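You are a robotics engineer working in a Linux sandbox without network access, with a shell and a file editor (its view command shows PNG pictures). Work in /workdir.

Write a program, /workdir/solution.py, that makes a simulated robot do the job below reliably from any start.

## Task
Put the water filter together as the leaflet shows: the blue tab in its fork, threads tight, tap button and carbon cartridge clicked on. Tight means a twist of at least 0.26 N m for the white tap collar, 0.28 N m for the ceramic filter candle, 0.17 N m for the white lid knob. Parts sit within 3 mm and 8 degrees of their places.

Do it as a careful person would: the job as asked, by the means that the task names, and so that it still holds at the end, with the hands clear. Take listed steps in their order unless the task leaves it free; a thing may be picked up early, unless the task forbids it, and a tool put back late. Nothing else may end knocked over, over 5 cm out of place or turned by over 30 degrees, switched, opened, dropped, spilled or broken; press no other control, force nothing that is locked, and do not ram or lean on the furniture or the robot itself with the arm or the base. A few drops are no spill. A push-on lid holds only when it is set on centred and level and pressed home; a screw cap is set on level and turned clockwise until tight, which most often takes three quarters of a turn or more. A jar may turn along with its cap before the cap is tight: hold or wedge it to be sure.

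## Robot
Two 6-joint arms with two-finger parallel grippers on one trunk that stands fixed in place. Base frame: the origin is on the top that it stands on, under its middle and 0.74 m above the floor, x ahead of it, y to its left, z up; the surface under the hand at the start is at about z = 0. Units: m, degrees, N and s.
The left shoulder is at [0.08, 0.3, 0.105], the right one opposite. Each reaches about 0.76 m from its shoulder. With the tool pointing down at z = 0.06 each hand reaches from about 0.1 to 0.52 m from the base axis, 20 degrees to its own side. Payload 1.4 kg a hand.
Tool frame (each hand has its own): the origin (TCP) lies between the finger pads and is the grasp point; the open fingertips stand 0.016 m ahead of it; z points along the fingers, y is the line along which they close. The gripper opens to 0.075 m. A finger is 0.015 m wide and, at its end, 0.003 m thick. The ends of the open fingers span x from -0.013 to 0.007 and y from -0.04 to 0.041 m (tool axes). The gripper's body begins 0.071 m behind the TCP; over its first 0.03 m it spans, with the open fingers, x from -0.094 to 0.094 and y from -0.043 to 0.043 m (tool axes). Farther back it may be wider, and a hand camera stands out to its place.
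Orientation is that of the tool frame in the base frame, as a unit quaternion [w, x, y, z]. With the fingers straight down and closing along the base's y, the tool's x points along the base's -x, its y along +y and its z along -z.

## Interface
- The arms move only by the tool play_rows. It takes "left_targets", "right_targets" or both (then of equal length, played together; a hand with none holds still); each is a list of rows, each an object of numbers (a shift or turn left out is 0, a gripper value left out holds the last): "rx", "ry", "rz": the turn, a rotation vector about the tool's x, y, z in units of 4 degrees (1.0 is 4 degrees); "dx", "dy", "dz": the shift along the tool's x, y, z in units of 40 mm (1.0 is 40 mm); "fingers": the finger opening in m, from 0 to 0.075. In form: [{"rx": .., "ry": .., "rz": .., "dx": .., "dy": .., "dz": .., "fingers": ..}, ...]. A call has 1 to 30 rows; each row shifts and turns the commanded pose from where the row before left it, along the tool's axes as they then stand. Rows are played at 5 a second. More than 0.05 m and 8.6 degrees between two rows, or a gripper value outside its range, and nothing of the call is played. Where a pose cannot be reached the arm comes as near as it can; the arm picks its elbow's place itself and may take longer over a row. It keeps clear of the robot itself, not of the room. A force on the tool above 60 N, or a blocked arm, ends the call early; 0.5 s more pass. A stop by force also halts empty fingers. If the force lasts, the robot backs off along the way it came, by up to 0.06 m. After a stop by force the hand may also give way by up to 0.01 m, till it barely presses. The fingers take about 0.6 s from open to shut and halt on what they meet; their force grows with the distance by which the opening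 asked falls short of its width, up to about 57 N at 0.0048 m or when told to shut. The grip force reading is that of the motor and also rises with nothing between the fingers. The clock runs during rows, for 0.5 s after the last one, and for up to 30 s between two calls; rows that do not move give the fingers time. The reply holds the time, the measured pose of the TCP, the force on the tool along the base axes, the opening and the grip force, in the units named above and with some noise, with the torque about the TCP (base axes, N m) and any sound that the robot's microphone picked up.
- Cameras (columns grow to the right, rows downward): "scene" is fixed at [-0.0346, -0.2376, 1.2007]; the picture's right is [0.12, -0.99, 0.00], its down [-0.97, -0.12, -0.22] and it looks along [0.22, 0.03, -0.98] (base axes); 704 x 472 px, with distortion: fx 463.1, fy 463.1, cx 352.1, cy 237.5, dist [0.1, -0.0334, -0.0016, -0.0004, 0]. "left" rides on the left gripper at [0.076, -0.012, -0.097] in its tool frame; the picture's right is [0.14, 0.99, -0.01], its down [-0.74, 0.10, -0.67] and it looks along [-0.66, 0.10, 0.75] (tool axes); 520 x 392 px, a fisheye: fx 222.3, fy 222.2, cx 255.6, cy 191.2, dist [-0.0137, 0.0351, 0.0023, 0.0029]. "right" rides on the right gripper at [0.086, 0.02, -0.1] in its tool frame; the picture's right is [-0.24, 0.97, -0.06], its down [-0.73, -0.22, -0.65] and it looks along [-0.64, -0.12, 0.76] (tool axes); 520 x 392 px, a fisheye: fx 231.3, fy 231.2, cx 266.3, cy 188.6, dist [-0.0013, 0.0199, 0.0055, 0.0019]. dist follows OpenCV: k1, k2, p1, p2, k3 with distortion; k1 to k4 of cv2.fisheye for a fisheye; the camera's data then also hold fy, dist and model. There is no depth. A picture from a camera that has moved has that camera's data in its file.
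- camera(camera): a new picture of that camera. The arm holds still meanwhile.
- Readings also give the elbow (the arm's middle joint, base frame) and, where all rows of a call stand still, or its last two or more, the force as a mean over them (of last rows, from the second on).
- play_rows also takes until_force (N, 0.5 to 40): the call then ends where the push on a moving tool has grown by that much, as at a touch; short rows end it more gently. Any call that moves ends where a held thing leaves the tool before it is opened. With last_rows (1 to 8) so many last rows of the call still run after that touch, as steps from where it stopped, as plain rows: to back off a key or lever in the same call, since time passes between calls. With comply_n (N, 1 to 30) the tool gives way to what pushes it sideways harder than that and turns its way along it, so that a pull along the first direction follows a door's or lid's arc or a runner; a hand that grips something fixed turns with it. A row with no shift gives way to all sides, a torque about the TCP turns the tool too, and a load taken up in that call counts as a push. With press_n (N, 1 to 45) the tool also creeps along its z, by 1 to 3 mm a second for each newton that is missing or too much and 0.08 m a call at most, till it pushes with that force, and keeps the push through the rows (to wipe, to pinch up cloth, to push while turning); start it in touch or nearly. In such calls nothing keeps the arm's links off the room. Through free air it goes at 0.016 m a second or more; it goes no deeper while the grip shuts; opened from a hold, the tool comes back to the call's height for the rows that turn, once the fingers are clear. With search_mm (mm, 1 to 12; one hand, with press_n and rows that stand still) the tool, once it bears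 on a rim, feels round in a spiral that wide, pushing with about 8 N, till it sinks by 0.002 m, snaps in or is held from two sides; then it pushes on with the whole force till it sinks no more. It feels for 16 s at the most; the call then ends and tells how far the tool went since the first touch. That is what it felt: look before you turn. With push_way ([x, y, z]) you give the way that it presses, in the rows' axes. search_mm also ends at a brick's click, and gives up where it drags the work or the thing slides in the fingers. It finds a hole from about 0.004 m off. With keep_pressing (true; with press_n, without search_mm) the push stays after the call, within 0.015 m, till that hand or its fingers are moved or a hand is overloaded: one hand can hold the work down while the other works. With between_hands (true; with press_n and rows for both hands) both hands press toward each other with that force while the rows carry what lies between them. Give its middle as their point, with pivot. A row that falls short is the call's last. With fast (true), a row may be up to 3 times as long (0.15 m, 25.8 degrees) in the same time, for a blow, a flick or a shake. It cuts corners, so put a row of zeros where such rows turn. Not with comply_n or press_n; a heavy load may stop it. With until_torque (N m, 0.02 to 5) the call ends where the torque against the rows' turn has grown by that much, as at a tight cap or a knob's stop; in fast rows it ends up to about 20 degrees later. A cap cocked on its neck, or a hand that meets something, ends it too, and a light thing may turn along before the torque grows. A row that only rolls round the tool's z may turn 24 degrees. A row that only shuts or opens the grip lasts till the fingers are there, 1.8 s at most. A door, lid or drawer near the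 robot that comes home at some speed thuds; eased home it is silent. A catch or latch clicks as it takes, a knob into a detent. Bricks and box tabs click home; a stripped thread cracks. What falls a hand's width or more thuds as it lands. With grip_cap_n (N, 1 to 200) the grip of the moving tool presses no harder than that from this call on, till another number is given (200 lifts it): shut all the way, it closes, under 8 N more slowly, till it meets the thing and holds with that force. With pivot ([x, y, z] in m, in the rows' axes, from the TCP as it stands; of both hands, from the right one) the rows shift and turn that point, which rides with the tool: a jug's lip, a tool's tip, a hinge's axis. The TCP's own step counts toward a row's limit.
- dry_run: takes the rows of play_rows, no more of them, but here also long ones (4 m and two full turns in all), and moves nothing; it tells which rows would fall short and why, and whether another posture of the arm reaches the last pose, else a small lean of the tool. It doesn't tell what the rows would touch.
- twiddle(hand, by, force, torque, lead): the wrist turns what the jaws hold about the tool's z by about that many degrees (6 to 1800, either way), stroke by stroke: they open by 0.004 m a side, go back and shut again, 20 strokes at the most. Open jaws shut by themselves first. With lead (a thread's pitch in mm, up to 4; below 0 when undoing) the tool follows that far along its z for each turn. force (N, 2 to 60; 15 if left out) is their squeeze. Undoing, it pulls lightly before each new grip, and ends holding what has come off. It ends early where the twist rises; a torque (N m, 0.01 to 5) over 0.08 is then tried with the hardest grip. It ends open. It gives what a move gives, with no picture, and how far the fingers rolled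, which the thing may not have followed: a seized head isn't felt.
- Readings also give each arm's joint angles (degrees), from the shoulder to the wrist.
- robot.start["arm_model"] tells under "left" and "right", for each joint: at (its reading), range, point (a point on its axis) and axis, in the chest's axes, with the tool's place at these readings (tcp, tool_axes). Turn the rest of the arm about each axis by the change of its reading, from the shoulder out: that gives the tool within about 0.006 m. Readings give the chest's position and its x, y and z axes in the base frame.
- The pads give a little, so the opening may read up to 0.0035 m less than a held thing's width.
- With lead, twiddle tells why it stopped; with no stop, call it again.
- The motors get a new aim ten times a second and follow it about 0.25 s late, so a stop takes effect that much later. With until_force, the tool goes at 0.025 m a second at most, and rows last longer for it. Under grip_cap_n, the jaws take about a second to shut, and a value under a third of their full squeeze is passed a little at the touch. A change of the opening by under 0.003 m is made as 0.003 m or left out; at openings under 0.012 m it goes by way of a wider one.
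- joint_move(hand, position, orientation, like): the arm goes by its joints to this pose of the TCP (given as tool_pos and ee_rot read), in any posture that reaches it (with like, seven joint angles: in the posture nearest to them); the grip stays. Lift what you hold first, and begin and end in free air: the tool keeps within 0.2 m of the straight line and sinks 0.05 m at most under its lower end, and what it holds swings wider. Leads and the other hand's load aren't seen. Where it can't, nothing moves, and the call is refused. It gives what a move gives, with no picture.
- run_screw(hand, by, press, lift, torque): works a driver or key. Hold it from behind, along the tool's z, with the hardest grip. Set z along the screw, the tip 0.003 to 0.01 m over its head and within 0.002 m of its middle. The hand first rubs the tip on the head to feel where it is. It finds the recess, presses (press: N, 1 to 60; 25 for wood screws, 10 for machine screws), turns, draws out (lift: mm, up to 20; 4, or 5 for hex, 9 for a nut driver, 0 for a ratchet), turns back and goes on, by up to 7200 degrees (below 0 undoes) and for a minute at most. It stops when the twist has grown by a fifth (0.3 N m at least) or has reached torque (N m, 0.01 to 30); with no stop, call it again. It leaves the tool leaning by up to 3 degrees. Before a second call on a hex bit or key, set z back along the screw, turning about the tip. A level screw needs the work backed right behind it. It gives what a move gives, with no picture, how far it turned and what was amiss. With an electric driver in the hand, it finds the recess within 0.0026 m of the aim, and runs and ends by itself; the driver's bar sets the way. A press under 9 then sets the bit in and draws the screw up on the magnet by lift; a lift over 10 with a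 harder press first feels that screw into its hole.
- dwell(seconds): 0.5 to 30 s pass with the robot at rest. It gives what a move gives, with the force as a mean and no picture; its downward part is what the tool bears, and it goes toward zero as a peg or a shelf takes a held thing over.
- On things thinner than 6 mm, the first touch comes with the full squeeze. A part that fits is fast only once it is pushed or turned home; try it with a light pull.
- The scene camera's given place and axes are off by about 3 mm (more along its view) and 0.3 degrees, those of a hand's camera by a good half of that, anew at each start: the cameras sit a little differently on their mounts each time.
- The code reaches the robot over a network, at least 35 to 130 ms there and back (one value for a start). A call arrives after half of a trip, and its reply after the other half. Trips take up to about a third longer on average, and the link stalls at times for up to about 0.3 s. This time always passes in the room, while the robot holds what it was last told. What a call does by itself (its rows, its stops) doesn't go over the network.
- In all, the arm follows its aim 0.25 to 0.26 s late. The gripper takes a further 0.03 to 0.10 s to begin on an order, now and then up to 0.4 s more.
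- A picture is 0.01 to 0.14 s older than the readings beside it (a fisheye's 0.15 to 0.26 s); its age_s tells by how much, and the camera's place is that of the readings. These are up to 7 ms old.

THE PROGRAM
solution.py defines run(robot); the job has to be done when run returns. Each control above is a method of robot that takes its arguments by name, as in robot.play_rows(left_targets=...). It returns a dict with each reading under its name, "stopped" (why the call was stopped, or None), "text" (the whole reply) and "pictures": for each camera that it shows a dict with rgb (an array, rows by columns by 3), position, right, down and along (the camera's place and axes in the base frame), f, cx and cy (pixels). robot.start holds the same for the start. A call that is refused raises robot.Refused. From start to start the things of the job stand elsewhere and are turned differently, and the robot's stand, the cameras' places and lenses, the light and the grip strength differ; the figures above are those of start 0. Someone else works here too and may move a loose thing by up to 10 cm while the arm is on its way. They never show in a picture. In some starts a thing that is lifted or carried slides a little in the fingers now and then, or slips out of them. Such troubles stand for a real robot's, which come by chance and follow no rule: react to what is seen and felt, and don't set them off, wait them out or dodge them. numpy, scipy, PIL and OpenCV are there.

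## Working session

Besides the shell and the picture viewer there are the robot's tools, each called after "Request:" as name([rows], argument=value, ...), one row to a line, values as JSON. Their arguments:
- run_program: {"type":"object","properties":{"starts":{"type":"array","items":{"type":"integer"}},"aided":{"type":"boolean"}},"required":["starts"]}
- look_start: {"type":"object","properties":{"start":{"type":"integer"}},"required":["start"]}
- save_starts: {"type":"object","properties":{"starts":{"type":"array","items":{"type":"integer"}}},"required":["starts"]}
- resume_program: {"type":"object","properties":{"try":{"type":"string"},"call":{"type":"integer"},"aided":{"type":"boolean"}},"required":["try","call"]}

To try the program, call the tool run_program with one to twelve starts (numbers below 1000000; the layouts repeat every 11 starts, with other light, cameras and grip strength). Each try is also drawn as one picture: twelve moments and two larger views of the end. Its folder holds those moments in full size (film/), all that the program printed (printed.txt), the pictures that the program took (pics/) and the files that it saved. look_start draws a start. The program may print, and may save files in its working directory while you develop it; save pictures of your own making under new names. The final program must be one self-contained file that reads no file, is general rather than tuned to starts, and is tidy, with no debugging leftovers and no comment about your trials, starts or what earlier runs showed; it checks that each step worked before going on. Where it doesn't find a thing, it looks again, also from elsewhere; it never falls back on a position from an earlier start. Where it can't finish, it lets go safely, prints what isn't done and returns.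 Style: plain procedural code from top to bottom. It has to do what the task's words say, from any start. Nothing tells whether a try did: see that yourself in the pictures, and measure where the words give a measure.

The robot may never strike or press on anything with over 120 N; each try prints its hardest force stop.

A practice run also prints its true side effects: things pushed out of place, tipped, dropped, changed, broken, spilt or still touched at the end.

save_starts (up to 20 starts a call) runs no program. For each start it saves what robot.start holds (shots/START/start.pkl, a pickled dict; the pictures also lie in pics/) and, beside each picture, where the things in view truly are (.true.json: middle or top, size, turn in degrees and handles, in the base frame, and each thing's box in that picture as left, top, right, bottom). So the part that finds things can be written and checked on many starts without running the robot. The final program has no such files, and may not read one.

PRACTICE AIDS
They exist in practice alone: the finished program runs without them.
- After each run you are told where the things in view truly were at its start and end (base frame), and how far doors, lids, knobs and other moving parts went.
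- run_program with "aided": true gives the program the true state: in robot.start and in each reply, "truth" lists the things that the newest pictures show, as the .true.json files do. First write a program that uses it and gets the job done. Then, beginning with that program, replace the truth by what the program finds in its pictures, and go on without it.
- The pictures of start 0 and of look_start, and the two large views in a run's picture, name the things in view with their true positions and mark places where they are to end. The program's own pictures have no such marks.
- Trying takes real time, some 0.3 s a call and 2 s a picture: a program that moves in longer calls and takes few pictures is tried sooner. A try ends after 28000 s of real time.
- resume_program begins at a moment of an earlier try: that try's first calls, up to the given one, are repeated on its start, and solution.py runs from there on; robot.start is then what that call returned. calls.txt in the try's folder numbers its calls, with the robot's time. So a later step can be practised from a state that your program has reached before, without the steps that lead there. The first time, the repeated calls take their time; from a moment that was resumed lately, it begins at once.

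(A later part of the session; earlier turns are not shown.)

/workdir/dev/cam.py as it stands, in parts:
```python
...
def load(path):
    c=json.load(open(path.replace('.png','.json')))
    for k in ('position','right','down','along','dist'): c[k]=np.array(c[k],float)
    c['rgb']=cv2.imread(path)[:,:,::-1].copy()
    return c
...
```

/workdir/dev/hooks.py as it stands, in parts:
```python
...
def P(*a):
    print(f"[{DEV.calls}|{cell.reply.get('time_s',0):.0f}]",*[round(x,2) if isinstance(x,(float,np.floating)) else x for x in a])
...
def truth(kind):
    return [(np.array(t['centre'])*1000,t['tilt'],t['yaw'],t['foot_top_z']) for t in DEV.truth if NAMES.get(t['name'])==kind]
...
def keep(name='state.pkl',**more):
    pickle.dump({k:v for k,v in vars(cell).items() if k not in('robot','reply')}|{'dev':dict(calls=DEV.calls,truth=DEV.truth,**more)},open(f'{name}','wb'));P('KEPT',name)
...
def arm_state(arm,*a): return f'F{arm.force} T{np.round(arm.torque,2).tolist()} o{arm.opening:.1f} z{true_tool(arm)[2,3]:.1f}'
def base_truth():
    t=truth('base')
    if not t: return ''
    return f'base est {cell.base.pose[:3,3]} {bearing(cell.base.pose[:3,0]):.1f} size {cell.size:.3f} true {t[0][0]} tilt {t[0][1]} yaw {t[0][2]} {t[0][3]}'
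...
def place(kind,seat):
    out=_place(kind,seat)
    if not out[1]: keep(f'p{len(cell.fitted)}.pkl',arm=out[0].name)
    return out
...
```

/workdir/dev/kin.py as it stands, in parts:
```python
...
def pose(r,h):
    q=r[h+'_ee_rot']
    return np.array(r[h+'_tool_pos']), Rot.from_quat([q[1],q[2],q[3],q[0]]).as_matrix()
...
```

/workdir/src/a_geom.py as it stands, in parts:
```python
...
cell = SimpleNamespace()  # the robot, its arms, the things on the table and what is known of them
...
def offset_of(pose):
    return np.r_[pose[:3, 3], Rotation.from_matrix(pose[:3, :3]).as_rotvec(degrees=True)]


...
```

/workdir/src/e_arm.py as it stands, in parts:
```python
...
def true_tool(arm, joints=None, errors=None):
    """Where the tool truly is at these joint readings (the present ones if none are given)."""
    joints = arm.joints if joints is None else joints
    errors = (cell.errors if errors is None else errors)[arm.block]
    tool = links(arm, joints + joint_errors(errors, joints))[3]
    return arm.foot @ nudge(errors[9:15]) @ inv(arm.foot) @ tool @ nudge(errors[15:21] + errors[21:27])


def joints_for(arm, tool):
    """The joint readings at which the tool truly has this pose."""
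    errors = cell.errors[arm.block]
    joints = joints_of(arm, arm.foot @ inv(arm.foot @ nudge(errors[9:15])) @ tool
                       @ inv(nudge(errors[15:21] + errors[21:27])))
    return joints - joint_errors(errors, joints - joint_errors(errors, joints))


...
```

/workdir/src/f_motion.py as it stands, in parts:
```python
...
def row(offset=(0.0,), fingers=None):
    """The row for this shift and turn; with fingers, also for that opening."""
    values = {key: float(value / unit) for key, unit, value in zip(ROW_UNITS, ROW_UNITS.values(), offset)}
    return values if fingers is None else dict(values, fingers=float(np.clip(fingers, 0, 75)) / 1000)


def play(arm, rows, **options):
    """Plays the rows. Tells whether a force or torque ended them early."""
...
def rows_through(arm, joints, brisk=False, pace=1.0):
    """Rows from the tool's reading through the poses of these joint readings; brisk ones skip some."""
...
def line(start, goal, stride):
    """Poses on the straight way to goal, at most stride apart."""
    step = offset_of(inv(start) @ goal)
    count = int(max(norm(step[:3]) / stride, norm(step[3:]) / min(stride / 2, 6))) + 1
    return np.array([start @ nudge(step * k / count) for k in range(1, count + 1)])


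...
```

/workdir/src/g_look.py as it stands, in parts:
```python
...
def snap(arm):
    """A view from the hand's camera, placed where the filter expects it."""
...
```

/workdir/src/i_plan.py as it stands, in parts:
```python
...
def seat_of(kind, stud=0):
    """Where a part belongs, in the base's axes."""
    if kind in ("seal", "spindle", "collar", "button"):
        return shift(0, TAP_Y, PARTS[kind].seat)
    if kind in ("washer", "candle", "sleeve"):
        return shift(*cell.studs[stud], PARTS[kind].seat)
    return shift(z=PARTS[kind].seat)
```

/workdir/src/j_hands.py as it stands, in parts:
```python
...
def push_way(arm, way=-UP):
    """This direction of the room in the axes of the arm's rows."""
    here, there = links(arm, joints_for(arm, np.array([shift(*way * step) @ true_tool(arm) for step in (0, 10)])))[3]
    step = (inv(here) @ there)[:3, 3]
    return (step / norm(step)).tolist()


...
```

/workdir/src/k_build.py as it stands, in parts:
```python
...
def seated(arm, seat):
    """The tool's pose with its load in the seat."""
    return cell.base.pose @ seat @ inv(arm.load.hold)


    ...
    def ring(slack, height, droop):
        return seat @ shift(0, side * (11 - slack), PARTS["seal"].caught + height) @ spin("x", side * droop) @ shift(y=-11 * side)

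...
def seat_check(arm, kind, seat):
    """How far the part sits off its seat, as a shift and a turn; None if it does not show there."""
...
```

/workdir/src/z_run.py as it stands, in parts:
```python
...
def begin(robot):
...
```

```bash
cd /workdir && cat src/d_shapes.py dev/hooks.py dev/mk.sh exp/full.py exp/e32.py exp/e30.py; cat dev/ed.py
```

```text
# ---------------------------------------------------------------- the parts and the gripper

TAP_Y = -124.1
STUDS = [(45.1 * np.cos(a), 45.1 * np.sin(a)) for a in np.radians([60, 180, 300])]
TAP = [lathe([(5.4, 88.5, 1), (10.4, 88.5, 1), (10.4, 71.8, 0.5), (14.8, 71.8, 1), (14.8, 38.1, 1), (4.5, 38.1, 0),
              (4.5, 22, 0.5), (0, 22, 0), (0, 50, 0), (5.4, 50, 0)], 0, TAP_Y)]
SHAPES = {
    "base": [lathe([(0, 44.5, 0), (28.1, 44.5, 0.5), (28.1, 51.1, 1), (32.4, 51.1, 0.5), (32.4, 44.5, 1), (84.5, 44.5, 0),
                    (88.5, 0, 1), (0, 0, 0)]),
             lathe([(82, 119.6, 0), (83.8, 119.6, 0), (83.8, 44.5, 0), (82, 44.5, 0)], clear=True),
             box((-9, 9), (-111, -83), (44, 62), 0), box((83.4, 103), (-16.4, 16.4), (102.3, 117.1)),
             box((89.6, 103), (11.8, 16.4), (117.1, 127)), box((89.6, 103), (-16.4, -11.8), (117.1, 127))] + TAP,
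    "spindle": [lathe([(0, 60.2, 0), (3.6, 60.2, 1), (4.8, 58.6, 0.5), (4.8, 38, 0.5), (9.3, 38, 1), (9.3, 35.5, 0.5),
                       (4.8, 35.5, 0), (4.8, 1, 1), (0, 0, 0)])],
    "seal": [lathe([(10.8, 4.6, 1), (14.9, 4.6, 1), (14.9, 0, 1), (10.8, 0, 1)])],
    "collar": [lathe([(5.2, 20.3, 1), (15.8, 20.3, 1), (15.8, 0, 1), (10.8, 0, 0), (10.8, 16, 0), (5.2, 16, 0)])],
    "button": [lathe([(0, 18, 0), (7, 17, 0), (13.4, 14.6, 1), (13.4, 0, 1), (0, 0, 0)])],
    "mineral": [lathe([(0, 39.3, 0), (11, 39.3, 0), (12.4, 38, 1), (12.4, 30.6, 0.5), (27.3, 30.6, 1), (27.3, 26.2, 1),
                       (27.3, 4.9, 1), (27.3, 0, 1), (0, 0, 0)])],
    "carbon": [lathe([(0, 29.6, 0), (24.5, 29.6, 0), (26.8, 28.4, 1), (26.8, 4.9, 1), (27.2, 0, 1), (0, 0, 0)])],
    "deck": [lathe([(0, 44.1, 0), (8.5, 44.1, 1), (8.5, 19.8, 1), (77.8, 19.8, 0), (79.9, 17.7, 0.7), (79.9, 12.6, 0.3),
                    (87, 12.4, 0.3), (87, 7.2, 1), (80, 7.2, 0), (80, 0, 0), (0, 0, 0)]),
             box((86, 110.8), (-10.3, 10.3), (8.2, 11.8))] + [post(x, y, 5, 38.1, 19.8) for x, y in STUDS],
    "washer": [lathe([(5.9, 4.5, 1), (16.8, 4.5, 1), (16.8, 0, 1), (5.9, 0, 1)])],
    "candle": [lathe([(0, 92.8, 0), (12.7, 92.8, 0), (14.2, 91.3, 1), (14.2, 78.2, 1), (18.8, 71.6, 0), (18.8, 15.7, 1),
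                      (18.9, 0, 1), (5.3, 0, 1), (5.3, 14, 0), (0, 14, 0)])],
    "sleeve": [lathe([(20.2, 69, 1), (22.9, 69, 1), (22.9, 62.3, 1), (22.9, 6, 1), (22.9, 0, 1), (20.2, 0, 0)])],
    "tank": [lathe([(81.7, 116, 0), (83.8, 116, 0), (83.8, 0, 0), (81.7, 0, 0)], clear=True)],
    "lid": [lathe([(0, 46.8, 0), (2, 46.8, 1), (3, 45.8, 0), (3, 35.3, 1), (11.4, 35.3, 1), (11.4, 20.5, 1),
                   (87, 12.2, 1), (87, 7, 1), (80, 7, 0), (80, 0, 0), (0, 0, 0)])],
    "knob": [lathe([(0, 28.7, 0), (12.8, 28.7, 0.3), (17, 25.4, 1), (17, 17.5, 0.5), (14.3, 15.3, 0.5), (11.5, 15.3, 0),
                    (11.5, 0, 1), (0, 0, 0)])],
}
FINGER_RIDGE = np.array([(-45.5, 1.7, -31.2), (-4.9, -0.5, 13.2), (6.5, 0.0, 15.4), (7.0, 2.2, 14.8),
                         (7.0, 7.15, -12.4), (7.0, 21.2, -46.0)])


def gripper_shape(opening):
    tip = [(-7, 0.3, 16.5), (8, 0.3, 16.5), (-7, 3, 16.5), (8, 3, 16.5),
           (-31, 0.3, -12), (8, 0.3, -12), (-31, 8.5, -12), (8, 8.5, -12)]
    root = tip[4:] + [(-58, 0.5, -38), (-95, 1, -50), (-95, 25, -50), (8, 25, -50),
                      (-95, 1, -72), (8, 1, -72), (-95, 25, -72), (8, 25, -72)]
    fingers = [hull([(x, side * (y + opening / 2), z) for x, y, z in corners], 0)
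               for side in (1, -1) for corners in (tip, root)]
    return fingers + [box((-96, 13), (-52, 52), (-97, -62), 0), box((-76, -12), (-33, 33), (-200, -97), 0)]


def gripper_balls(opening, camera):
    """Balls (x, y, z, radius) that outline the hand."""
    balls = []
    for z in (15, 10, 4, -3, -11, -20, -29, -39, -50, -62):
        back, thick = np.interp(z, (-50, -39, 0, 15), (-94, -53, -18, -5)), np.interp(z, (-50, -12, 15), (25, 7, 3))
        for x in np.linspace(back, 7, int((7 - back) / (6 - z / 7)) + 2):
            balls += [(x, side * (opening / 2 + y), z, 0) for side in (1, -1) for y in (0, thick)[x not in (back, 7):]]
    balls += [(x, y, -80, 19) for x in (-79, -54, -29, -4) for y in (-35, -12, 12, 35)]
    balls += [(-44, 0, z, 33) for z in (-115, -140, -165)]
    return np.array(balls + [(x, camera[1], -105, 10) for x in (15, 35, 55)] + [(*camera + (7, 0, -8), 24)])


def finger_edges(opening):
    points, ways = [], []
    for side in (1, -1):
        ridge = (FINGER_RIDGE + (0, opening / 2, 0)) * (1, side, 1)
        for a, b in zip(ridge, ridge[1:]):
            count = int(norm(b - a) / 3 + 0.6)
            points += [a + (b - a) * (k + 0.5) / count for k in range(count)]
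            ways += [(b - a) / norm(b - a)] * count
    return np.array(points), np.array(ways), np.ones(len(points))


# ================================================================ DEV HOOKS
import pickle,json,sys,time
np.set_printoptions(precision=1,suppress=True,linewidth=200)
NAMES={'filter base':'base','red tap seal':'seal','tap spindle':'spindle','mineral stone cartridge':'mineral','candle deck':'deck','black rubber washer':'washer','blue mesh sleeve':'sleeve','clear upper tank':'tank','blue filter lid':'lid','white tap collar':'collar','blue tap button':'button','black carbon cartridge':'carbon','ceramic filter candle':'candle','white lid knob':'knob'}
DEV=SimpleNamespace(crops=[],tags=[],n=0,truth=[],fits=[],spent={},calls=0,t0=time.time())
def P(*a):
    print(f"[{DEV.calls}|{cell.reply.get('time_s',0):.0f}]",*[round(x,2) if isinstance(x,(float,np.floating)) else x for x in a])
def dev_crop(v,items,size=300,margin=12):
    px=[project(v,Q,e[0],e[1])[0] for Q,e in items if len(e[0])] or [np.zeros((1,2))];al=np.concatenate(px);al=al[sample(v.valid,al[None])[0]>0]
    if len(al)<3: al=np.array([[0,0],v.valid.shape[::-1]])
    c=(al.max(0)+al.min(0))/2;r=(al.max(0)-al.min(0)).max()/2+margin;z=size/2/r
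    M=np.array([[-z,0,z*c[0]+size/2],[0,-z,z*c[1]+size/2]]) if v.model=='fisheye' else np.array([[z,0,-z*c[0]+size/2],[0,z,-z*c[1]+size/2]])
    im=cv2.warpAffine(np.clip(v.rgb*190,0,255).astype(np.uint8),M,(size,size),flags=cv2.INTER_CUBIC)
    for p in px:
        for u in p@M[:,:2].T+M[:,2]: cv2.circle(im,tuple(np.round(np.clip(u,-999,999)*8).astype(int).tolist()),6,(255,0,0),-1,cv2.LINE_AA,3)
    return im
_fit=fit
def fit(view,shape,pose,spread,screen):
    f=_fit(view,shape,pose,spread,screen)
    if view.model=='fisheye':
        who=sys._getframe(1).f_code.co_name
        im=dev_crop(view,[(f.pose,visible_edges(view,shape,f.pose,screen))])
        cv2.putText(im,f"{len(DEV.crops)} c{DEV.calls} {who[:8]} {f.score:.2f} v{norm(f.values):.1f}",(2,12),0,0.42,(255,255,0),1)
        DEV.crops.append(im)
        DEV.fits.append(dict(call=DEV.calls,pic=DEV.n,cam=view.pose.copy(),shape=shape,pose=pose,spread=spread,screen=screen,found=f,who=sys._getframe(2).f_code.co_name if who=='best_fit' else who,truth=DEV.truth))
    return f
def dev_save():
    for k in range(0,len(DEV.crops),20):
        ims=DEV.crops[k:k+20];W=np.zeros((300*((len(ims)+4)//5),1500,3),np.uint8)
        for i,im in enumerate(ims): W[i//5*300:i//5*300+300,i%5*300:i%5*300+300]=im
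        cv2.imwrite(f'fits{k//20:02d}.jpg',W[:,:,::-1],[cv2.IMWRITE_JPEG_QUALITY,88])
class Spy:
    def __init__(s,r): s.r=r;s.start=r.start;s.Refused=r.Refused;DEV.truth=r.start.get('truth',[])
    def __getattr__(s,k):
        def call(**kw):
            DEV.calls+=1;t=time.time();t1=cell.reply['time_s'] if hasattr(cell,'reply') else 0;out=getattr(s.r,k)(**kw)
            key=k+('+press' if 'press_n' in kw else '')+('+load' if any(a.load for a in cell.arms) and k!='camera' else '');e=DEV.spent.setdefault(key,[0,0,0]);e[0]+=1;e[1]+=time.time()-t;e[2]+=out.get('time_s',t1)-t1
            if out.get('truth'): DEV.truth=out['truth']
            DEV.n+=k=='camera'
            odd=[l for l in out['text'].split('\n') if l.strip() and not l.startswith(('time_s','left_','right_','left joints','right joints','chest '))]
            odd+=[f'{q}={out[q]}' for q in out if q not in('stopped','text','truth','pictures') and not q.startswith(('time_s','left','right','chest '))]
            if k!='camera' and (odd or out['stopped']): P('  >>',(' | '.join(odd) or out['stopped']).replace("; the commanded pose now lies on the row's line, as far along as the tool got",'')[:330])
            return out
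        return call
def truth(kind):
    return [(np.array(t['centre'])*1000,t['tilt'],t['yaw'],t['foot_top_z']) for t in DEV.truth if NAMES.get(t['name'])==kind]
def the(kind): return [t for t in cell.things if t.kind==kind][0]
def keep(name='state.pkl',**more):
    pickle.dump({k:v for k,v in vars(cell).items() if k not in('robot','reply')}|{'dev':dict(calls=DEV.calls,truth=DEV.truth,**more)},open(f'{name}','wb'));P('KEPT',name)
def restore(robot,path):
    vars(cell).update(pickle.load(open('/workdir/runs/'+path,'rb')));cell.robot=robot;note(robot.start);DEV.calls=cell.dev['calls'];DEV.truth=DEV.truth or cell.dev['truth'];return cell.dev
def brief(x):
    if isinstance(x,SimpleNamespace):
        if hasattr(x,'merit'): return f'plan({x.arm.name} w{x.way} t{x.tilt:.0f} {x.pick:.0f}>{x.put:.0f} s{x.stroke} m{x.merit:.0f})'
        if hasattr(x,'score'): return f'fit({x.score:.2f} v{norm(x.values):.1f})'
        if hasattr(x,'kind'): return f'{x.kind}{x.pose[:3,3].round()}'
        return getattr(x,'name','view')
    if isinstance(x,np.ndarray): return str((x[:3,3] if x.shape==(4,4) else x).round(1)) if x.size<17 else 'arr'
    if isinstance(x,(float,np.floating)): return f'{x:.1f}'
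    if isinstance(x,(tuple,list)): return '('+' '.join(map(brief,x))+')'
    return 'fn' if callable(x) else str(x)[:30]
def trace(name,extra=None):
    f=globals()[name]
    def g(*a,**k):
        out=f(*a,**k);P(name,*[brief(x) for x in a],*[f'{q}={brief(v)}' for q,v in k.items()],'->',brief(out),*([extra(*a)] if extra else []));return out
    globals()[name]=g
def arm_state(arm,*a): return f'F{arm.force} T{np.round(arm.torque,2).tolist()} o{arm.opening:.1f} z{true_tool(arm)[2,3]:.1f}'
def base_truth():
    t=truth('base')
    if not t: return ''
    return f'base est {cell.base.pose[:3,3]} {bearing(cell.base.pose[:3,0]):.1f} size {cell.size:.3f} true {t[0][0]} tilt {t[0][1]} yaw {t[0][2]} {t[0][3]}'
for _n,_e in (('next_carry',None),('go_above',None),('lower',arm_state),('grip',arm_state),('barred',None),('best_hand',None),('seat_check',None),('set_down',None),('calibrate',lambda a:base_truth()),
              ('check_hold',lambda v:f'slid {offset_of(inv(v.arm.load.grasped)@v.arm.load.hold)}'),
              ('survey',lambda *a:f'missing {[k for k in MARKS if missing(k)]}')): trace(_n,_e)
_run=globals().get('run')
def run(robot):
    import traceback
    real=sys.stdout;sys.stdout=open('log.txt','w',buffering=1)
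    try: experiment(Spy(robot))
    except Exception as e:
        traceback.print_exc(file=sys.stdout);print(repr(e)[:100],file=real)
    finally:
        pickle.dump(DEV.fits,open('fits.pkl','wb'))
        dev_save();print('real',round(time.time()-DEV.t0),'cpu',round(time.process_time()),{k:[round(x) for x in e] for k,e in DEV.spent.items()})
def steps(first,last):
    for i in range(first,last):
        P('=== STEP',i,STEPS[i]);do_step(*STEPS[i]);P(base_truth(),truth(STEPS[i][0]));keep(f's{i+1}.pkl')
_place=place
def place(kind,seat):
    out=_place(kind,seat)
    if not out[1]: keep(f'p{len(cell.fitted)}.pkl',arm=out[0].name)
    return out
trace('off_seat');trace('felt_side')
_see_base=see_base
def see_base(arm):
    v=_see_base(arm);fr=sys._getframe(1)
    if fr.f_code.co_name=='screw':
        kind,seat=fr.f_locals['kind'],fr.f_locals['seat']
        f=_fit(v,SHAPES[kind],cell.base.pose@seat,[0.7,0.7,4,3,3,0.01],screen_for(v,cell.base)+placed(cell.built,cell.base.pose))
        P('  part',round(f.score,2),offset_of(inv(cell.base.pose@seat)@f.pose)[:5],'base',cell.base.pose[:3,3],round(bearing(cell.base.pose[:3,0]),1),[(t[0].tolist(),t[2]) for t in truth('deck')+[x for x in truth(kind) if x[0][2]>70]])
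    return v
_bear=bear
def bear(arm,point,force,turns,*a,**k):
    t=true_tool(arm);out=_bear(arm,point,force,turns,*a,**k)
    P('  bear',force,round(turns[-1],1),'moved',apply(true_tool(arm)@inv(t),point)-point,offset_of(true_tool(arm)@inv(t))[3:],arm_state(arm),np.round(arm.strain,0) if force>10 else '')
    return out
import os
START=int(os.getcwd().split('start')[-1]) if 'start' in os.getcwd() else -1
for _k,_s in SHAPES.items():
    for _i,_b in enumerate(_s): _b['id']=(_k,_i)
_peck=peck
def peck(arm,seat):
    _peck(arm,seat)
    P('IN by readings',offset_of(inv(cell.base.pose@seat)@true_tool(arm)@arm.load.hold))
    if DEV.more: off_seat(arm,seat)
DEV.more=True
#!/bin/bash
cd /workdir && cat src/*.py dev/hooks.py "$1" > solution.py && python3 -m py_compile solution.py && echo built
def experiment(robot):
    import traceback
    begin(robot);failed=[]
    for i,(kind,stud) in enumerate(STEPS):
        if kind in('collar','button') and 'spindle' in failed or kind=='button' and 'collar' in failed or kind=='carbon' and 'mineral' in failed: continue
        try: steps(i,i+1)
        except Exception as e:
            failed.append(kind);P('FAILED',kind,repr(e))
            if not isinstance(e,Trouble): traceback.print_exc(file=sys.stdout)
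            if kind in WIDE or len(failed)>3: break
            if any(a.load for a in cell.arms): recover(kind)
            else:
                for a in cell.arms: set_fingers(a,60);rise(a,50)
            show_on_filter()
    P('END failed',failed)
    for arm in cell.arms: park(arm)
ATTEMPTS=3;DEV.more=False
def ST(): return [(t[0].round().tolist(),t[1],t[3]) for t in truth('seal')]
def rd(arm,seat): return offset_of(inv(cell.base.pose@seat)@true_tool(arm)@arm.load.hold)
def HOOK(arm,seat,ring):
    def show(tag):
        r=rd(arm,seat);v=snap(arm);f=check_hold(v);P(tag,r,rd(arm,seat),arm_state(arm),ST())
    def go(a,b,n):
        step=seated(arm,b)@inv(seated(arm,a))
        rows=rows_through(arm,joints_for(arm,line(true_tool(arm),step@true_tool(arm),n)))
        play(arm,rows+[row()]*2,press_n=2,push_way=push_way(arm))
    show('landed');keep('h.pkl')
    go(ring(2.5,0,12),ring(-3,0,12),1);show('pulled')
    go(ring(-3,0,12),ring(-0.5,0,4),4);show('level')
def push_home(kind,seat): return cell.hand
def experiment(robot):
    begin(robot)
    try:
        arm,_=place('seal',seat_of('seal'));P(seat_check(arm,'seal',seat_of('seal')),ST())
    except Trouble as e: P('TROUBLE',e)
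def experiment(robot):
    def show(c,r): print(c,{k[5:]:r[k] for k in r if k.startswith('left_') and k[5:9] in('open','fing')},r['stopped'],[(t['centre'],t['tilt'],t['size']) for t in DEV.truth if 'seal' in t['name']])
    for c in (25,8,3,2,1,1):
        r=robot.play_rows(left_targets=[row(fingers=0)]*8,grip_cap_n=c);robot.camera(camera='left');show(c,r)
    r=robot.play_rows(left_targets=[row((0,20,0))]*2+[row((0,-20,0))]*2);robot.camera(camera='left');show(0,r)
cell.arms=[];cell.reply={'time_s':0}
import glob
def sub(a,b,count=1):
    hits=[f for f in sorted(glob.glob('/workdir/src/*.py'))+['/workdir/dev/hooks.py'] if a in open(f).read()]
    assert hits,('NOT FOUND',a)
    assert sum(open(f).read().count(a) for f in hits)==count,('COUNT',a,hits)
    for f in hits:
        s=open(f).read();open(f,'w').write(s.replace(a,b))
def func(name,text):
    import re
    for f in sorted(glob.glob('/workdir/src/*.py')):
        s=open(f).read();m=re.search(r'^def '+name+r'\(.*?(?=\n\n\n\S|\n?\Z)',s,re.S|re.M)
        if m:
            new=s[:m.start()]+text.strip('\n')+s[m.end():] if text.strip() else s[:m.start()].rstrip('\n')+s[m.end():]
            open(f,'w').write(new);return
    assert 0,('NO FUNC',name)
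```

```bash
cd /workdir && ls runs | tail -30; ls runs/046_start6 runs/046_start6/pics runs/047_start6/pics; cat dev/pv.py; cat runs/046_start6/log.txt | cut -c1-220 | tail -30
```

```text
034_start2
034_start6
035_start2
035_start3
035_start4
035_start5
036_start0
036_start1
036_start5
036_start6
037_start0
037_start1
037_start5
037_start6
038_start1
039_start1
040_start1
041_start1
042_start3
042_start5
042_start6
042_start7
043_start7
044_start8
045_start6
046_start3
046_start5
046_start6
046_start7
047_start7
runs/046_start6:
calls.txt
film
film.png
fits.pkl
fits00.jpg
log.txt
pics
printed.txt
solution.py

runs/046_start6/pics:
000_left.json
000_left.png
000_right.json
000_right.png
000_scene.json
000_scene.png
006_scene.json
006_scene.png
013_scene.json
013_scene.png
019_left.json
019_left.png
021_left.json
021_left.png
024_left.json
024_left.png
026_left.json
026_left.png
028_left.json
028_left.png
031_left.json
031_left.png
033_left.json
033_left.png
043_left.json
043_left.png
# crops near the fingertips: files...
import sys,glob,cv2,numpy as np
ims=[cv2.resize(cv2.imread(f)[::-1,::-1][130:290,180:350],None,fx=1.8,fy=1.8,interpolation=cv2.INTER_CUBIC) for f in sys.argv[1:]]
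ims=[np.clip(i*(200/np.percentile(i,90)),0,255).astype(np.uint8) for i in ims]
while len(ims)%5 and len(ims)>5: ims.append(ims[0]*0)
cv2.imwrite('/tmp/v.jpg',np.vstack([np.hstack(ims[i:i+5]) for i in range(0,len(ims),5)]))
[10|36] survey {'lid': (1, 0.4, 0.45, [(86.8, (view) -> None missing []
[10|36] next_carry seal [248.5 -19.7  69.4] -> (seal[173.   5.   0.] plan(left w180 t20 -70>20 sFalse m33) None)
[22|59] calibrate left -> None base est [365.3  -1.6   0.4] -77.7 size 0.966 true [341. -16.  61.] tilt 0 yaw -78.0 [-0.001, 0.124]
[27|64]   >> every row is in reach | every row is in reach=
[27|64] barred left [160.   -3.   17.1] -> False
[27|64] go_above seal[172.  -1.   0.] plan(left w180 t20 -70>20 sFalse m33) -> True
[30|70] lower left [160.   -3.   11.1] 3 -> 6.4 F[0.1 1.2 4.5] T[-0.02, 0.06, -0.06] o19.5 z17.5
[32|74] grip left seal 0 -> None F[-0.1 -0.1  2.9] T[-0.05, -0.01, -0.01] o1.9 z17.7
[34|76] check_hold view -> None slid [ 0.  0.  0. -0. -0. -0.]
[34|76] TROUBLE the seal did not come along
real 98 cpu 24 {'play_rows': [20, 43, 70], 'camera': [10, 9, 0], 'dry_run': [1, 0, 0], 'play_rows+press': [2, 5, 4], 'play_rows+load': [1, 2, 1]}ls: cannot access 'runs/047_start6/pics': No such file or directory
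```

```bash
cd /workdir && cat src/e_arm.py src/c_vision.py
```

```text
# ---------------------------------------------------------------- the arms and their errors
# The readings come from the motors, so the hands truly stand off them. A Kalman filter learns that
# from every fit of a thing. Its state, cell.errors, holds a block for each arm and some for the things.

DOWN = np.diag([-1.0, 1.0, -1.0, 1.0])
WRIST = shift(-44, 0, -166.3)
LOW = np.array([-148.0, -88, 28, -88, 2, -118])  # the elbow is kept short of stretched
HIGH = np.array([173.0, 118, 175, 88, 178, 118])
PLAY_DOUBT = [0.6, 0.6, 0.6, 0.2, 0.2, 0.2]
ARM_DOUBT = ([1, 1.5, 1.5, 2.5, 2, 2]  # joint zeros
             + [0.5, 0.5, 0.7]  # sag of the three pitch joints
             + [12, 12, 8, 0.7, 1.5, 0.3]  # the arm's foot
             + [1.5, 1.5, 1.5, 0.4, 0.4, 0.4]  # the tool on the wrist
             + PLAY_DOUBT)  # play, anew in each picture
# x, y and turn of the loose thing in view and of the filter's base; how a thing's size and lean seem in one picture
THING, BASE, LOOKS = (slice(2 * len(ARM_DOUBT) + k, 2 * len(ARM_DOUBT) + k + 3) for k in (0, 3, 6))
TABLE, SIZE = LOOKS.stop, LOOKS.stop + 1  # the table's height, and all things' size in percent


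def links(arm, joints):
    """The poses of the upper arm, the forearm, the wrist and the tool."""
    q = np.moveaxis(joints, -1, 0)
    upper = arm.foot @ spin("z", -arm.side * q[0]) @ shift(20, 0, 105) @ spin("y", q[1])
    fore = upper @ shift(z=264) @ spin("y", q[2] - 90)
    wrist = fore @ shift(245, 0, 60) @ spin("y", q[3] - 90)
    hand = wrist @ shift(z=-74) @ spin("x", arm.side * (q[4] - 90)) @ spin("z", arm.side * q[5])
    return upper, fore, wrist, hand @ DOWN @ inv(WRIST)


def joints_of(arm, tool):
    """The joint angles that give this tool pose, or each of a stack; a stretched elbow where it is too far."""
    wrist = inv(arm.foot) @ tool @ WRIST @ DOWN
    heading = bearing(wrist[..., :3, 3])
    wrist = spin("z", -heading) @ wrist
    swing = np.degrees(np.arcsin(np.clip(-wrist[..., 1, 2], -1, 1)))
    pitch = np.arctan2(wrist[..., 0, 2], wrist[..., 2, 2])
    roll = bearing((spin("x", -swing) @ spin("y", -np.degrees(pitch)) @ wrist)[..., :3, 0])
    out, up = wrist[..., 0, 3] - 20 + 74 * np.sin(pitch), wrist[..., 2, 3] - 105 + 74 * np.cos(pitch)
    fore = np.hypot(245, 60)
    cosine = (out ** 2 + up ** 2 - 264 ** 2 - fore ** 2) / (2 * 264 * fore)
    bend = np.arccos(np.clip(cosine, -1, 1))
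    shoulder = np.degrees(np.arctan2(out, up) - np.arctan2(fore * np.sin(bend), 264 + fore * np.cos(bend)))
    elbow = np.degrees(bend + np.arctan2(60, 245))
    return np.stack([-arm.side * heading, shoulder, elbow, np.degrees(pitch) + 180 - shoulder - elbow,
                     90 + arm.side * swing, arm.side * roll], -1)


def joint_margin(joints):
    return np.minimum(joints - LOW, HIGH - joints).min(-1)


def joint_errors(errors, joints):
    sag = np.zeros(joints.shape)
    sag[..., 1:4] = errors[6:9] * np.sin(np.radians(np.cumsum(joints[..., 1:4], -1)))
    return errors[:6] + sag


def true_tool(arm, joints=None, errors=None):
    """Where the tool truly is at these joint readings (the present ones if none are given)."""
    joints = arm.joints if joints is None else joints
    errors = (cell.errors if errors is None else errors)[arm.block]
    tool = links(arm, joints + joint_errors(errors, joints))[3]
    return arm.foot @ nudge(errors[9:15]) @ inv(arm.foot) @ tool @ nudge(errors[15:21] + errors[21:27])


def joints_for(arm, tool):
    """The joint readings at which the tool truly has this pose."""
    errors = cell.errors[arm.block]
    joints = joints_of(arm, arm.foot @ inv(arm.foot @ nudge(errors[9:15])) @ tool
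                       @ inv(nudge(errors[15:21] + errors[21:27])))
    return joints - joint_errors(errors, joints - joint_errors(errors, joints))


def forget(part, doubts):
    """Starts this part of the filter's state anew, at zero."""
    cell.errors[part] = cell.doubt[part, :] = cell.doubt[:, part] = 0
    cell.doubt[part, part] = np.diag(np.square(doubts))


def loosen(part, doubts):
    cell.doubt[part, part] += np.diag(np.square(doubts))


def note(reply):
    """Takes over the readings of a reply."""
    cell.reply = reply
    cell.heard += str(reply.get("heard", ""))
    for arm in cell.arms:
        arm.read = shift(*np.array(reply[arm.name + "_tool_pos"]) * 1000)
        arm.read[:3, :3] = Rotation.from_quat(np.roll(reply[arm.name + "_ee_rot"], -1)).as_matrix()
        arm.joints = joints_of(arm, arm.read)
        arm.opening = reply[arm.name + "_opening"] * 1000
        arm.force = np.array(reply.get(arm.name + "_mean force", reply[arm.name + "_contact_force"]))
        arm.torque = np.array(reply[arm.name + "_wrist_torque"])


def set_up(robot):
    """The arms, their cameras' true places on the hands, and the filter."""
    count = len(ARM_DOUBT)
    cell.robot, cell.heard, cell.count, cell.built, cell.covered = robot, "", 0, SHAPES["base"], 0
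    cell.things, cell.base, cell.watched, cell.size, cell.mistaken, cell.fitted = [], None, None, None, [], []
    cell.arms = [SimpleNamespace(name=name, side=side, foot=shift(60, 300 * side), load=None, calibrated=False,
                                 strain=0.0, barred=[], block=slice(i * count, (i + 1) * count))
                 for i, (name, side) in enumerate((("left", 1), ("right", -1)))]
    cell.errors = np.zeros(SIZE + 1)
    cell.doubt = np.diag(np.square(ARM_DOUBT * 2 + [0] * 9 + [5, 2.0]))
    note(robot.start)
    for arm in cell.arms:
        view = prepare(robot.start["pictures"][arm.name])
        fingers = match(view, finger_edges(arm.opening), arm.read, np.eye(6, 3) * 1.5)
        arm.bracket = inv(arm.read) @ view.pose
        arm.mount = inv(fingers.pose) @ view.pose if fingers.score > 0.5 else arm.bracket
        slopes = slopes_of(lambda errors: true_tool(arm, errors=errors)[:3, 3], cell.errors)
        gain = cell.doubt @ slopes.T @ inv(slopes @ cell.doubt @ slopes.T + 4.0 ** 2 * np.eye(3))
        cell.doubt -= gain @ slopes @ cell.doubt


# ---------------------------------------------------------------- pictures and edge fitting

def to_pixels(view, points):
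    """Pixels of points that are given in the camera's axes."""
    k = view.dist
    x, y, z = points[..., 0], points[..., 1], points[..., 2]
    if view.model == "fisheye":
        r = np.hypot(x, y) + 1e-12
        a = np.minimum(np.arctan2(r, z), 1.5)
        gain = a * (1 + a ** 2 * (k[0] + a ** 2 * (k[1] + a ** 2 * (k[2] + a ** 2 * k[3])))) / r
        u, v = x * gain, y * gain
    else:
        x, y = x / z, y / z
        r2 = np.minimum(x * x + y * y, 2.0)
        gain = 1 + r2 * (k[0] + r2 * (k[1] + r2 * k[4]))
        u = x * gain + 2 * k[2] * x * y + k[3] * (r2 + 2 * x * x)
        v = y * gain + k[2] * (r2 + 2 * y * y) + 2 * k[3] * x * y
    return np.stack([view.f * u + view.cx, view.fy * v + view.cy], -1)


def sample(image, pixels):
    flat = pixels.reshape(-1, pixels.shape[-2], 2).astype(np.float32)
    return cv2.remap(image, flat, None, cv2.INTER_LINEAR).reshape(pixels.shape[:-1] + image.shape[2:])


def camera_pose(picture):
    pose = shift(*np.array(picture["position"]) * 1000)
    axes = np.array([picture["right"], picture["down"], picture["along"]]).T
    pose[:3, :3] = Rotation.from_matrix(axes).as_matrix()
    return pose


def gradients(image):
    """The edges' power at each pixel, and that power as a vector at twice their angle."""
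    smooth = cv2.GaussianBlur(image, (0, 0), 1.0)
    gx, gy = (cv2.Sobel(smooth, -1, *order, scale=0.125) for order in ((1, 0), (0, 1)))
    return (gx * gx + gy * gy).sum(2), np.stack([(gx * gx - gy * gy).sum(2), 2 * (gx * gy).sum(2)], -1)


def edge_field(image, valid, noise):
    power, doubled = gradients(image)
    return (doubled * (valid / (power + (3 * noise) ** 2))[..., None]).astype(np.float32)


def prepare(picture):
    """A view: the picture with its camera's pose, its valid area and its edge directions."""
    view = SimpleNamespace(**{key: picture[key] for key in ("f", "fy", "cx", "cy", "dist", "model")})
    view.pose = camera_pose(picture)
    rgb = picture["rgb"].astype(np.float32)
    view.valid = np.ones(rgb.shape[:2], np.uint8)
    if view.model == "fisheye":
        v, u = np.indices(view.valid.shape)
        radius = np.hypot(u - view.cx, v - view.cy)
        lit = cv2.blur(rgb.max(2), (3, 3)) > 25
        view.valid = (radius < np.percentile(radius[lit], 99.9) - 5).astype(np.uint8)
    view.valid[:3] = view.valid[-3:] = view.valid[:, :3] = view.valid[:, -3:] = 0
    view.rgb = rgb / np.percentile(rgb[view.valid > 0], 85, axis=0).astype(np.float32)
    grey = view.rgb.mean(2, keepdims=True)
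    view.image = np.concatenate([grey, view.rgb - grey], 2)
    view.noise = max(float(np.sqrt(np.percentile(gradients(view.image)[0][view.valid > 0], 35))), 0.002)
    view.field = edge_field(view.image, view.valid, view.noise)
    return view


def visible_edges(view, shape, pose, screen):
    """The shape's edges that are hidden neither by itself nor by the screen."""
    points, ways, weights = outline(shape, apply(inv(pose), view.pose[:3, 3]), 3.5 / view.f)
    seen = ~hidden(placed(shape, pose) + screen, apply(pose, points), view.pose[:3, 3])
    return points[seen], ways[seen], weights[seen]


def project(view, pose, points, ways):
    """Pixels of these edge points and the edges' normals there."""
    frame = inv(view.pose) @ pose
    pixels = to_pixels(view, apply(frame, points))
    along = to_pixels(view, apply(frame, points + ways * 0.1)) - pixels
    along /= norm(along)[:, None] + 1e-12
    return pixels, np.stack([-along[:, 1], along[:, 0]], 1)


def edge_scores(field, pixels, normals, weights):
    """How well edges at these pixels (last axis but one) agree with the picture: 0 by chance, 1 at best."""
    doubled = np.stack([normals[:, 0] ** 2 - normals[:, 1] ** 2, 2 * normals[:, 0] * normals[:, 1]], 1)
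    found = sample(field, pixels).reshape(pixels.shape[:-2] + (-1,))
    return found @ (doubled * weights[:, None]).ravel() / (weights.sum() + 1e-9)


def agreement(view, edges, pose):
    """How well those of the edges that lie in the picture agree with it."""
    if not len(edges[0]):
        return 0.0
    pixels, normals = project(view, pose, *edges[:2])
    return float(edge_scores(view.field, pixels[None], normals, edges[2] * sample(view.valid, pixels[None])[0])[0])


def edge_offsets(view, pixels, normals, reach):
    """For each point, how far along its normal the picture's edge lies, and how clear that edge is."""
    across = np.arange(-reach - 1.5, reach + 1.51, 0.25)
    along = np.stack([normals[:, 1], -normals[:, 0]], 1)
    strip = sum(sample(view.image, (pixels + along * t)[:, None] + normals[:, None] * across[:, None])
                for t in (-1.5, -0.5, 0.5, 1.5)) / 4
    slope = norm(ndimage.gaussian_filter1d(strip, 2.4, axis=1, order=1, mode="nearest")) * 4
    clear = slope ** 2 / (slope ** 2 + (4 * view.noise) ** 2)
    peak = (slope >= np.roll(slope, 1, 1)) & (slope > np.roll(slope, -1, 1)) & (np.abs(across) <= reach)
    merit = peak * np.sqrt(slope) * clear * np.exp(-0.5 * (across / (0.6 * reach)) ** 2)
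    rows, best = np.arange(len(pixels)), np.clip(merit.argmax(1), 1, len(across) - 2)
    low, mid, high = slope[rows, best - 1], slope[rows, best], slope[rows, best + 1]
    offsets = across[best] + 0.125 * np.clip((high - low) / (2 * mid - low - high + 1e-12), -1, 1)
    return offsets, clear[rows, best] * peak[rows, best] * (sample(view.valid, pixels[None])[0] > 0)


def pixel_slopes(view, pose, spread, values, points):
    frame = inv(view.pose) @ pose
    return slopes_of(lambda v: to_pixels(view, apply(frame @ nudge(spread @ v), points)), values)


def refine(view, edges, pose, spread, values, reaches):
    """Draws the edges onto the picture's edges, starting from these values."""
    points, ways, weights = edges
    for reach in reaches:
        pixels, normals = project(view, pose @ nudge(spread @ values), points, ways)
        offsets, clear = edge_offsets(view, pixels, normals, reach)
        slopes = np.einsum("ni,nik->nk", normals, pixel_slopes(view, pose, spread, values, points))
        step = np.zeros(len(values))
        for width in (1.0, 0.5, 0.3, 0.3):
            trust = clear * weights / (1 + ((offsets - slopes @ step) / (width * reach)) ** 2) ** 2
            trust *= 3 / (1 + trust.sum() / 60)
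            information = slopes.T @ (slopes * trust[:, None]) + np.eye(len(values))
            step = np.linalg.solve(information, slopes.T @ (trust * offsets) - values)
        values = values + step
    found = pose @ nudge(spread @ values)
    return SimpleNamespace(pose=found, values=values, doubt=inv(information), score=agreement(view, edges, found))


def match(view, edges, pose, spread):
    """The best fit of the edges near pose. spread turns values of 0 +- 1 into offsets in the pose's axes."""
    points, ways, weights = edges
    count = spread.shape[1]
    pixels, normals = project(view, pose, points, ways)
    some = np.flatnonzero(sample(view.valid, pixels[None])[0] > 0) if len(points) else []
    if len(some) < 12:
        return SimpleNamespace(pose=pose, values=np.zeros(count), doubt=np.eye(count), score=0.0)
    some = some[::len(some) // 200 + 1]
    rng = np.random.default_rng(0)
    slopes = pixel_slopes(view, pose, spread, np.zeros(count), points[some]).reshape(-1, count)
    metric = np.linalg.cholesky(slopes.T @ slopes / len(some) + 1e-6 * np.eye(count))
    guesses = rng.normal(size=(int(np.clip(25 * (metric ** 2).sum(), 300, 8000)), count)) * 1.3
    for blur, keep in ((2.5, 60), (2.0, 40), (1.2, 25), (0.5, 5)):
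        moved = pixels[some] + (guesses @ slopes.T).reshape(len(guesses), -1, 2)
        field = cv2.GaussianBlur(view.field, (0, 0), blur)
        merit = edge_scores(field, moved, normals[some], weights[some]) - 0.003 * (guesses ** 2).sum(1)
        guesses, best = guesses[np.argsort(-merit)], []
        while len(guesses) and len(best) < keep:
            best.append(guesses[0])
            guesses = guesses[norm((guesses - guesses[0]) @ metric) > max(blur, 1.5)]
        scatter = np.linalg.cholesky(inv(2 * np.eye(count) + metric @ metric.T * (1.2 / blur) ** 2))
        guesses = np.concatenate([best, np.repeat(best, 40, 0) + rng.normal(size=(len(best) * 40, count)) @ scatter.T])
    fits = [refine(view, edges, pose, spread, values, (4, 3, 2.5, 2, 1.5)) for values in best]
    return max(fits, key=lambda found: found.score - 0.004 * found.values @ found.values)


def fit(view, shape, pose, spread, screen):
    """Fits the shape to the view; once more with fresh edges if it lay far from pose."""
    spread = np.diag(spread) if np.ndim(spread) == 1 else spread
    found = match(view, visible_edges(view, shape, pose, screen), pose, spread)
    edges = visible_edges(view, shape, found.pose, screen)
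    if found.score > 0.1 and len(edges[0]) > 12:
        found = refine(view, edges, pose, spread, found.values, (3, 2, 1.5, 1.5))
    return found
```

```bash
cd /workdir && ls runs/047_start7/pics runs/046_start7/pics | grep png; python3 - <<'E'
import cv2,numpy as np,glob
fs=['runs/046_start6/pics/033_left.png','runs/046_start6/pics/043_left.png']+sorted(glob.glob('runs/047_start7/pics/*left.png'))[1:5]
ims=[cv2.resize(cv2.imread(f)[::-1,::-1][130:290,180:350],None,fx=2.8,fy=2.8,interpolation=cv2.INTER_CUBIC) for f in fs]
ims=[np.clip(i*(200/np.percentile(i,90)),0,255).astype(np.uint8) for i in ims]
cv2.imwrite('/tmp/v.jpg',np.vstack([np.hstack(ims[i:i+3]) for i in range(0,len(ims),3)]))
E
cat runs/047_start7/log.txt | cut -c1-250
```

```text
000_left.png
000_right.png
000_scene.png
006_scene.png
010_left.png
013_left.png
015_left.png
018_left.png
020_left.png
023_left.png
031_left.png
032_left.png
035_left.png
037_left.png
039_left.png
042_left.png
044_left.png
046_left.png
049_left.png
25 {'opening': 0.0023, 'finger_force': 26.9} None [([0.139, 0.041, 0.035], 2, [0.029, 0.029, 0.005])]
8 {'opening': 0.003, 'finger_force': 10.9} None [([0.139, 0.041, 0.035], 1, [0.029, 0.029, 0.005])]
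3 {'opening': 0.003, 'finger_force': 4.2} None [([0.139, 0.041, 0.034], 2, [0.029, 0.029, 0.005])]
2 {'opening': 0.003, 'finger_force': 2.7} None [([0.14, 0.041, 0.034], 2, [0.029, 0.029, 0.005])]
1 {'opening': 0.003, 'finger_force': 2.0} None [([0.14, 0.041, 0.034], 2, [0.029, 0.029, 0.005])]
1 {'opening': 0.003, 'finger_force': 2.7} None [([0.14, 0.041, 0.034], 2, [0.029, 0.029, 0.005])]
0 {'opening': 0.003, 'finger_force': 2.4} None [([0.138, 0.04, 0.033], 2, [0.029, 0.029, 0.005])]
real 55 cpu 1 {'play_rows': [7, 14, 503], 'camera': [7, 5, 0]}
```

View /tmp/v.jpg

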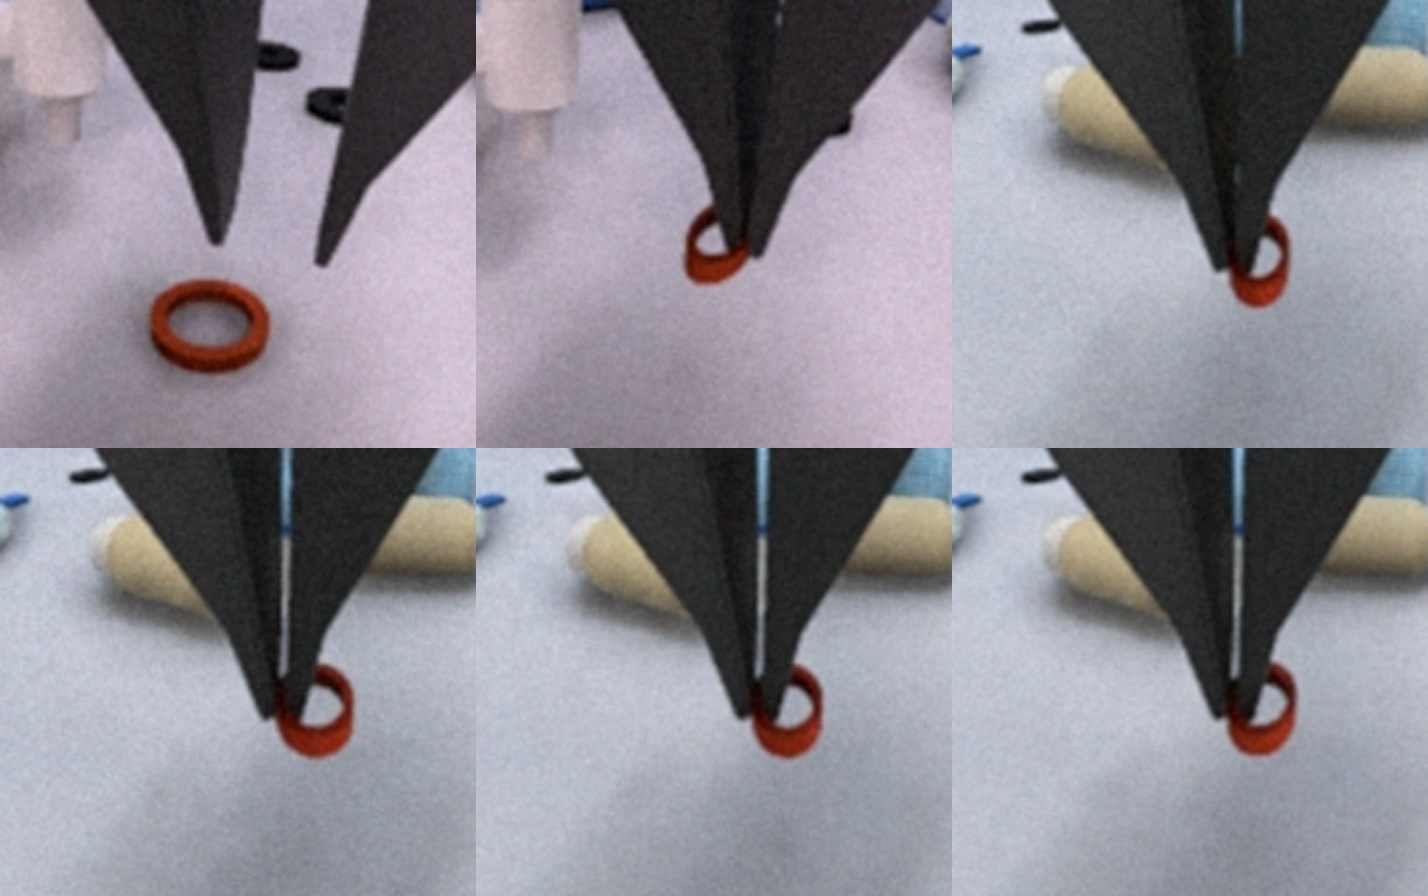

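```bash
cd /workdir && cat > exp/e33.py <<'E'
def ST(): return [(t[0].round().tolist(),t[1],t[3]) for t in truth('seal')]
def rd(arm,seat): return offset_of(inv(cell.base.pose@seat)@true_tool(arm)@arm.load.hold)
_ch=check_hold
def check_hold(view): return view.arm.opening>1.2 if view.arm.load.kind=='seal' else _ch(view)
def HOOK(arm,seat,ring):
    def show(tag):
        v=snap(arm);P(tag,rd(arm,seat),arm_state(arm),ST())
    def go(a,b,n):
        step=seated(arm,b)@inv(seated(arm,a))
        rows=rows_through(arm,joints_for(arm,line(true_tool(arm),step@true_tool(arm),n)))
        play(arm,rows+[row()]*2,press_n=2,push_way=push_way(arm))
    P('seat',(cell.base.pose@seat)[:3,3],base_truth())
    show('landed');keep('h.pkl',seat=seat)
    go(ring(2.5,0,12),ring(-3,0,12),1);show('pulled')
    go(ring(-3,0,12),ring(-0.5,0,4),4);show('level')
def experiment(robot):
    begin(robot)
    try:
        arm,_=place('seal',seat_of('seal'));P(seat_check(arm,'seal',seat_of('seal')),ST())
    except Trouble as e: P('TROUBLE',e)
E
dev/mk.sh exp/e33.py
```

```text
built
```

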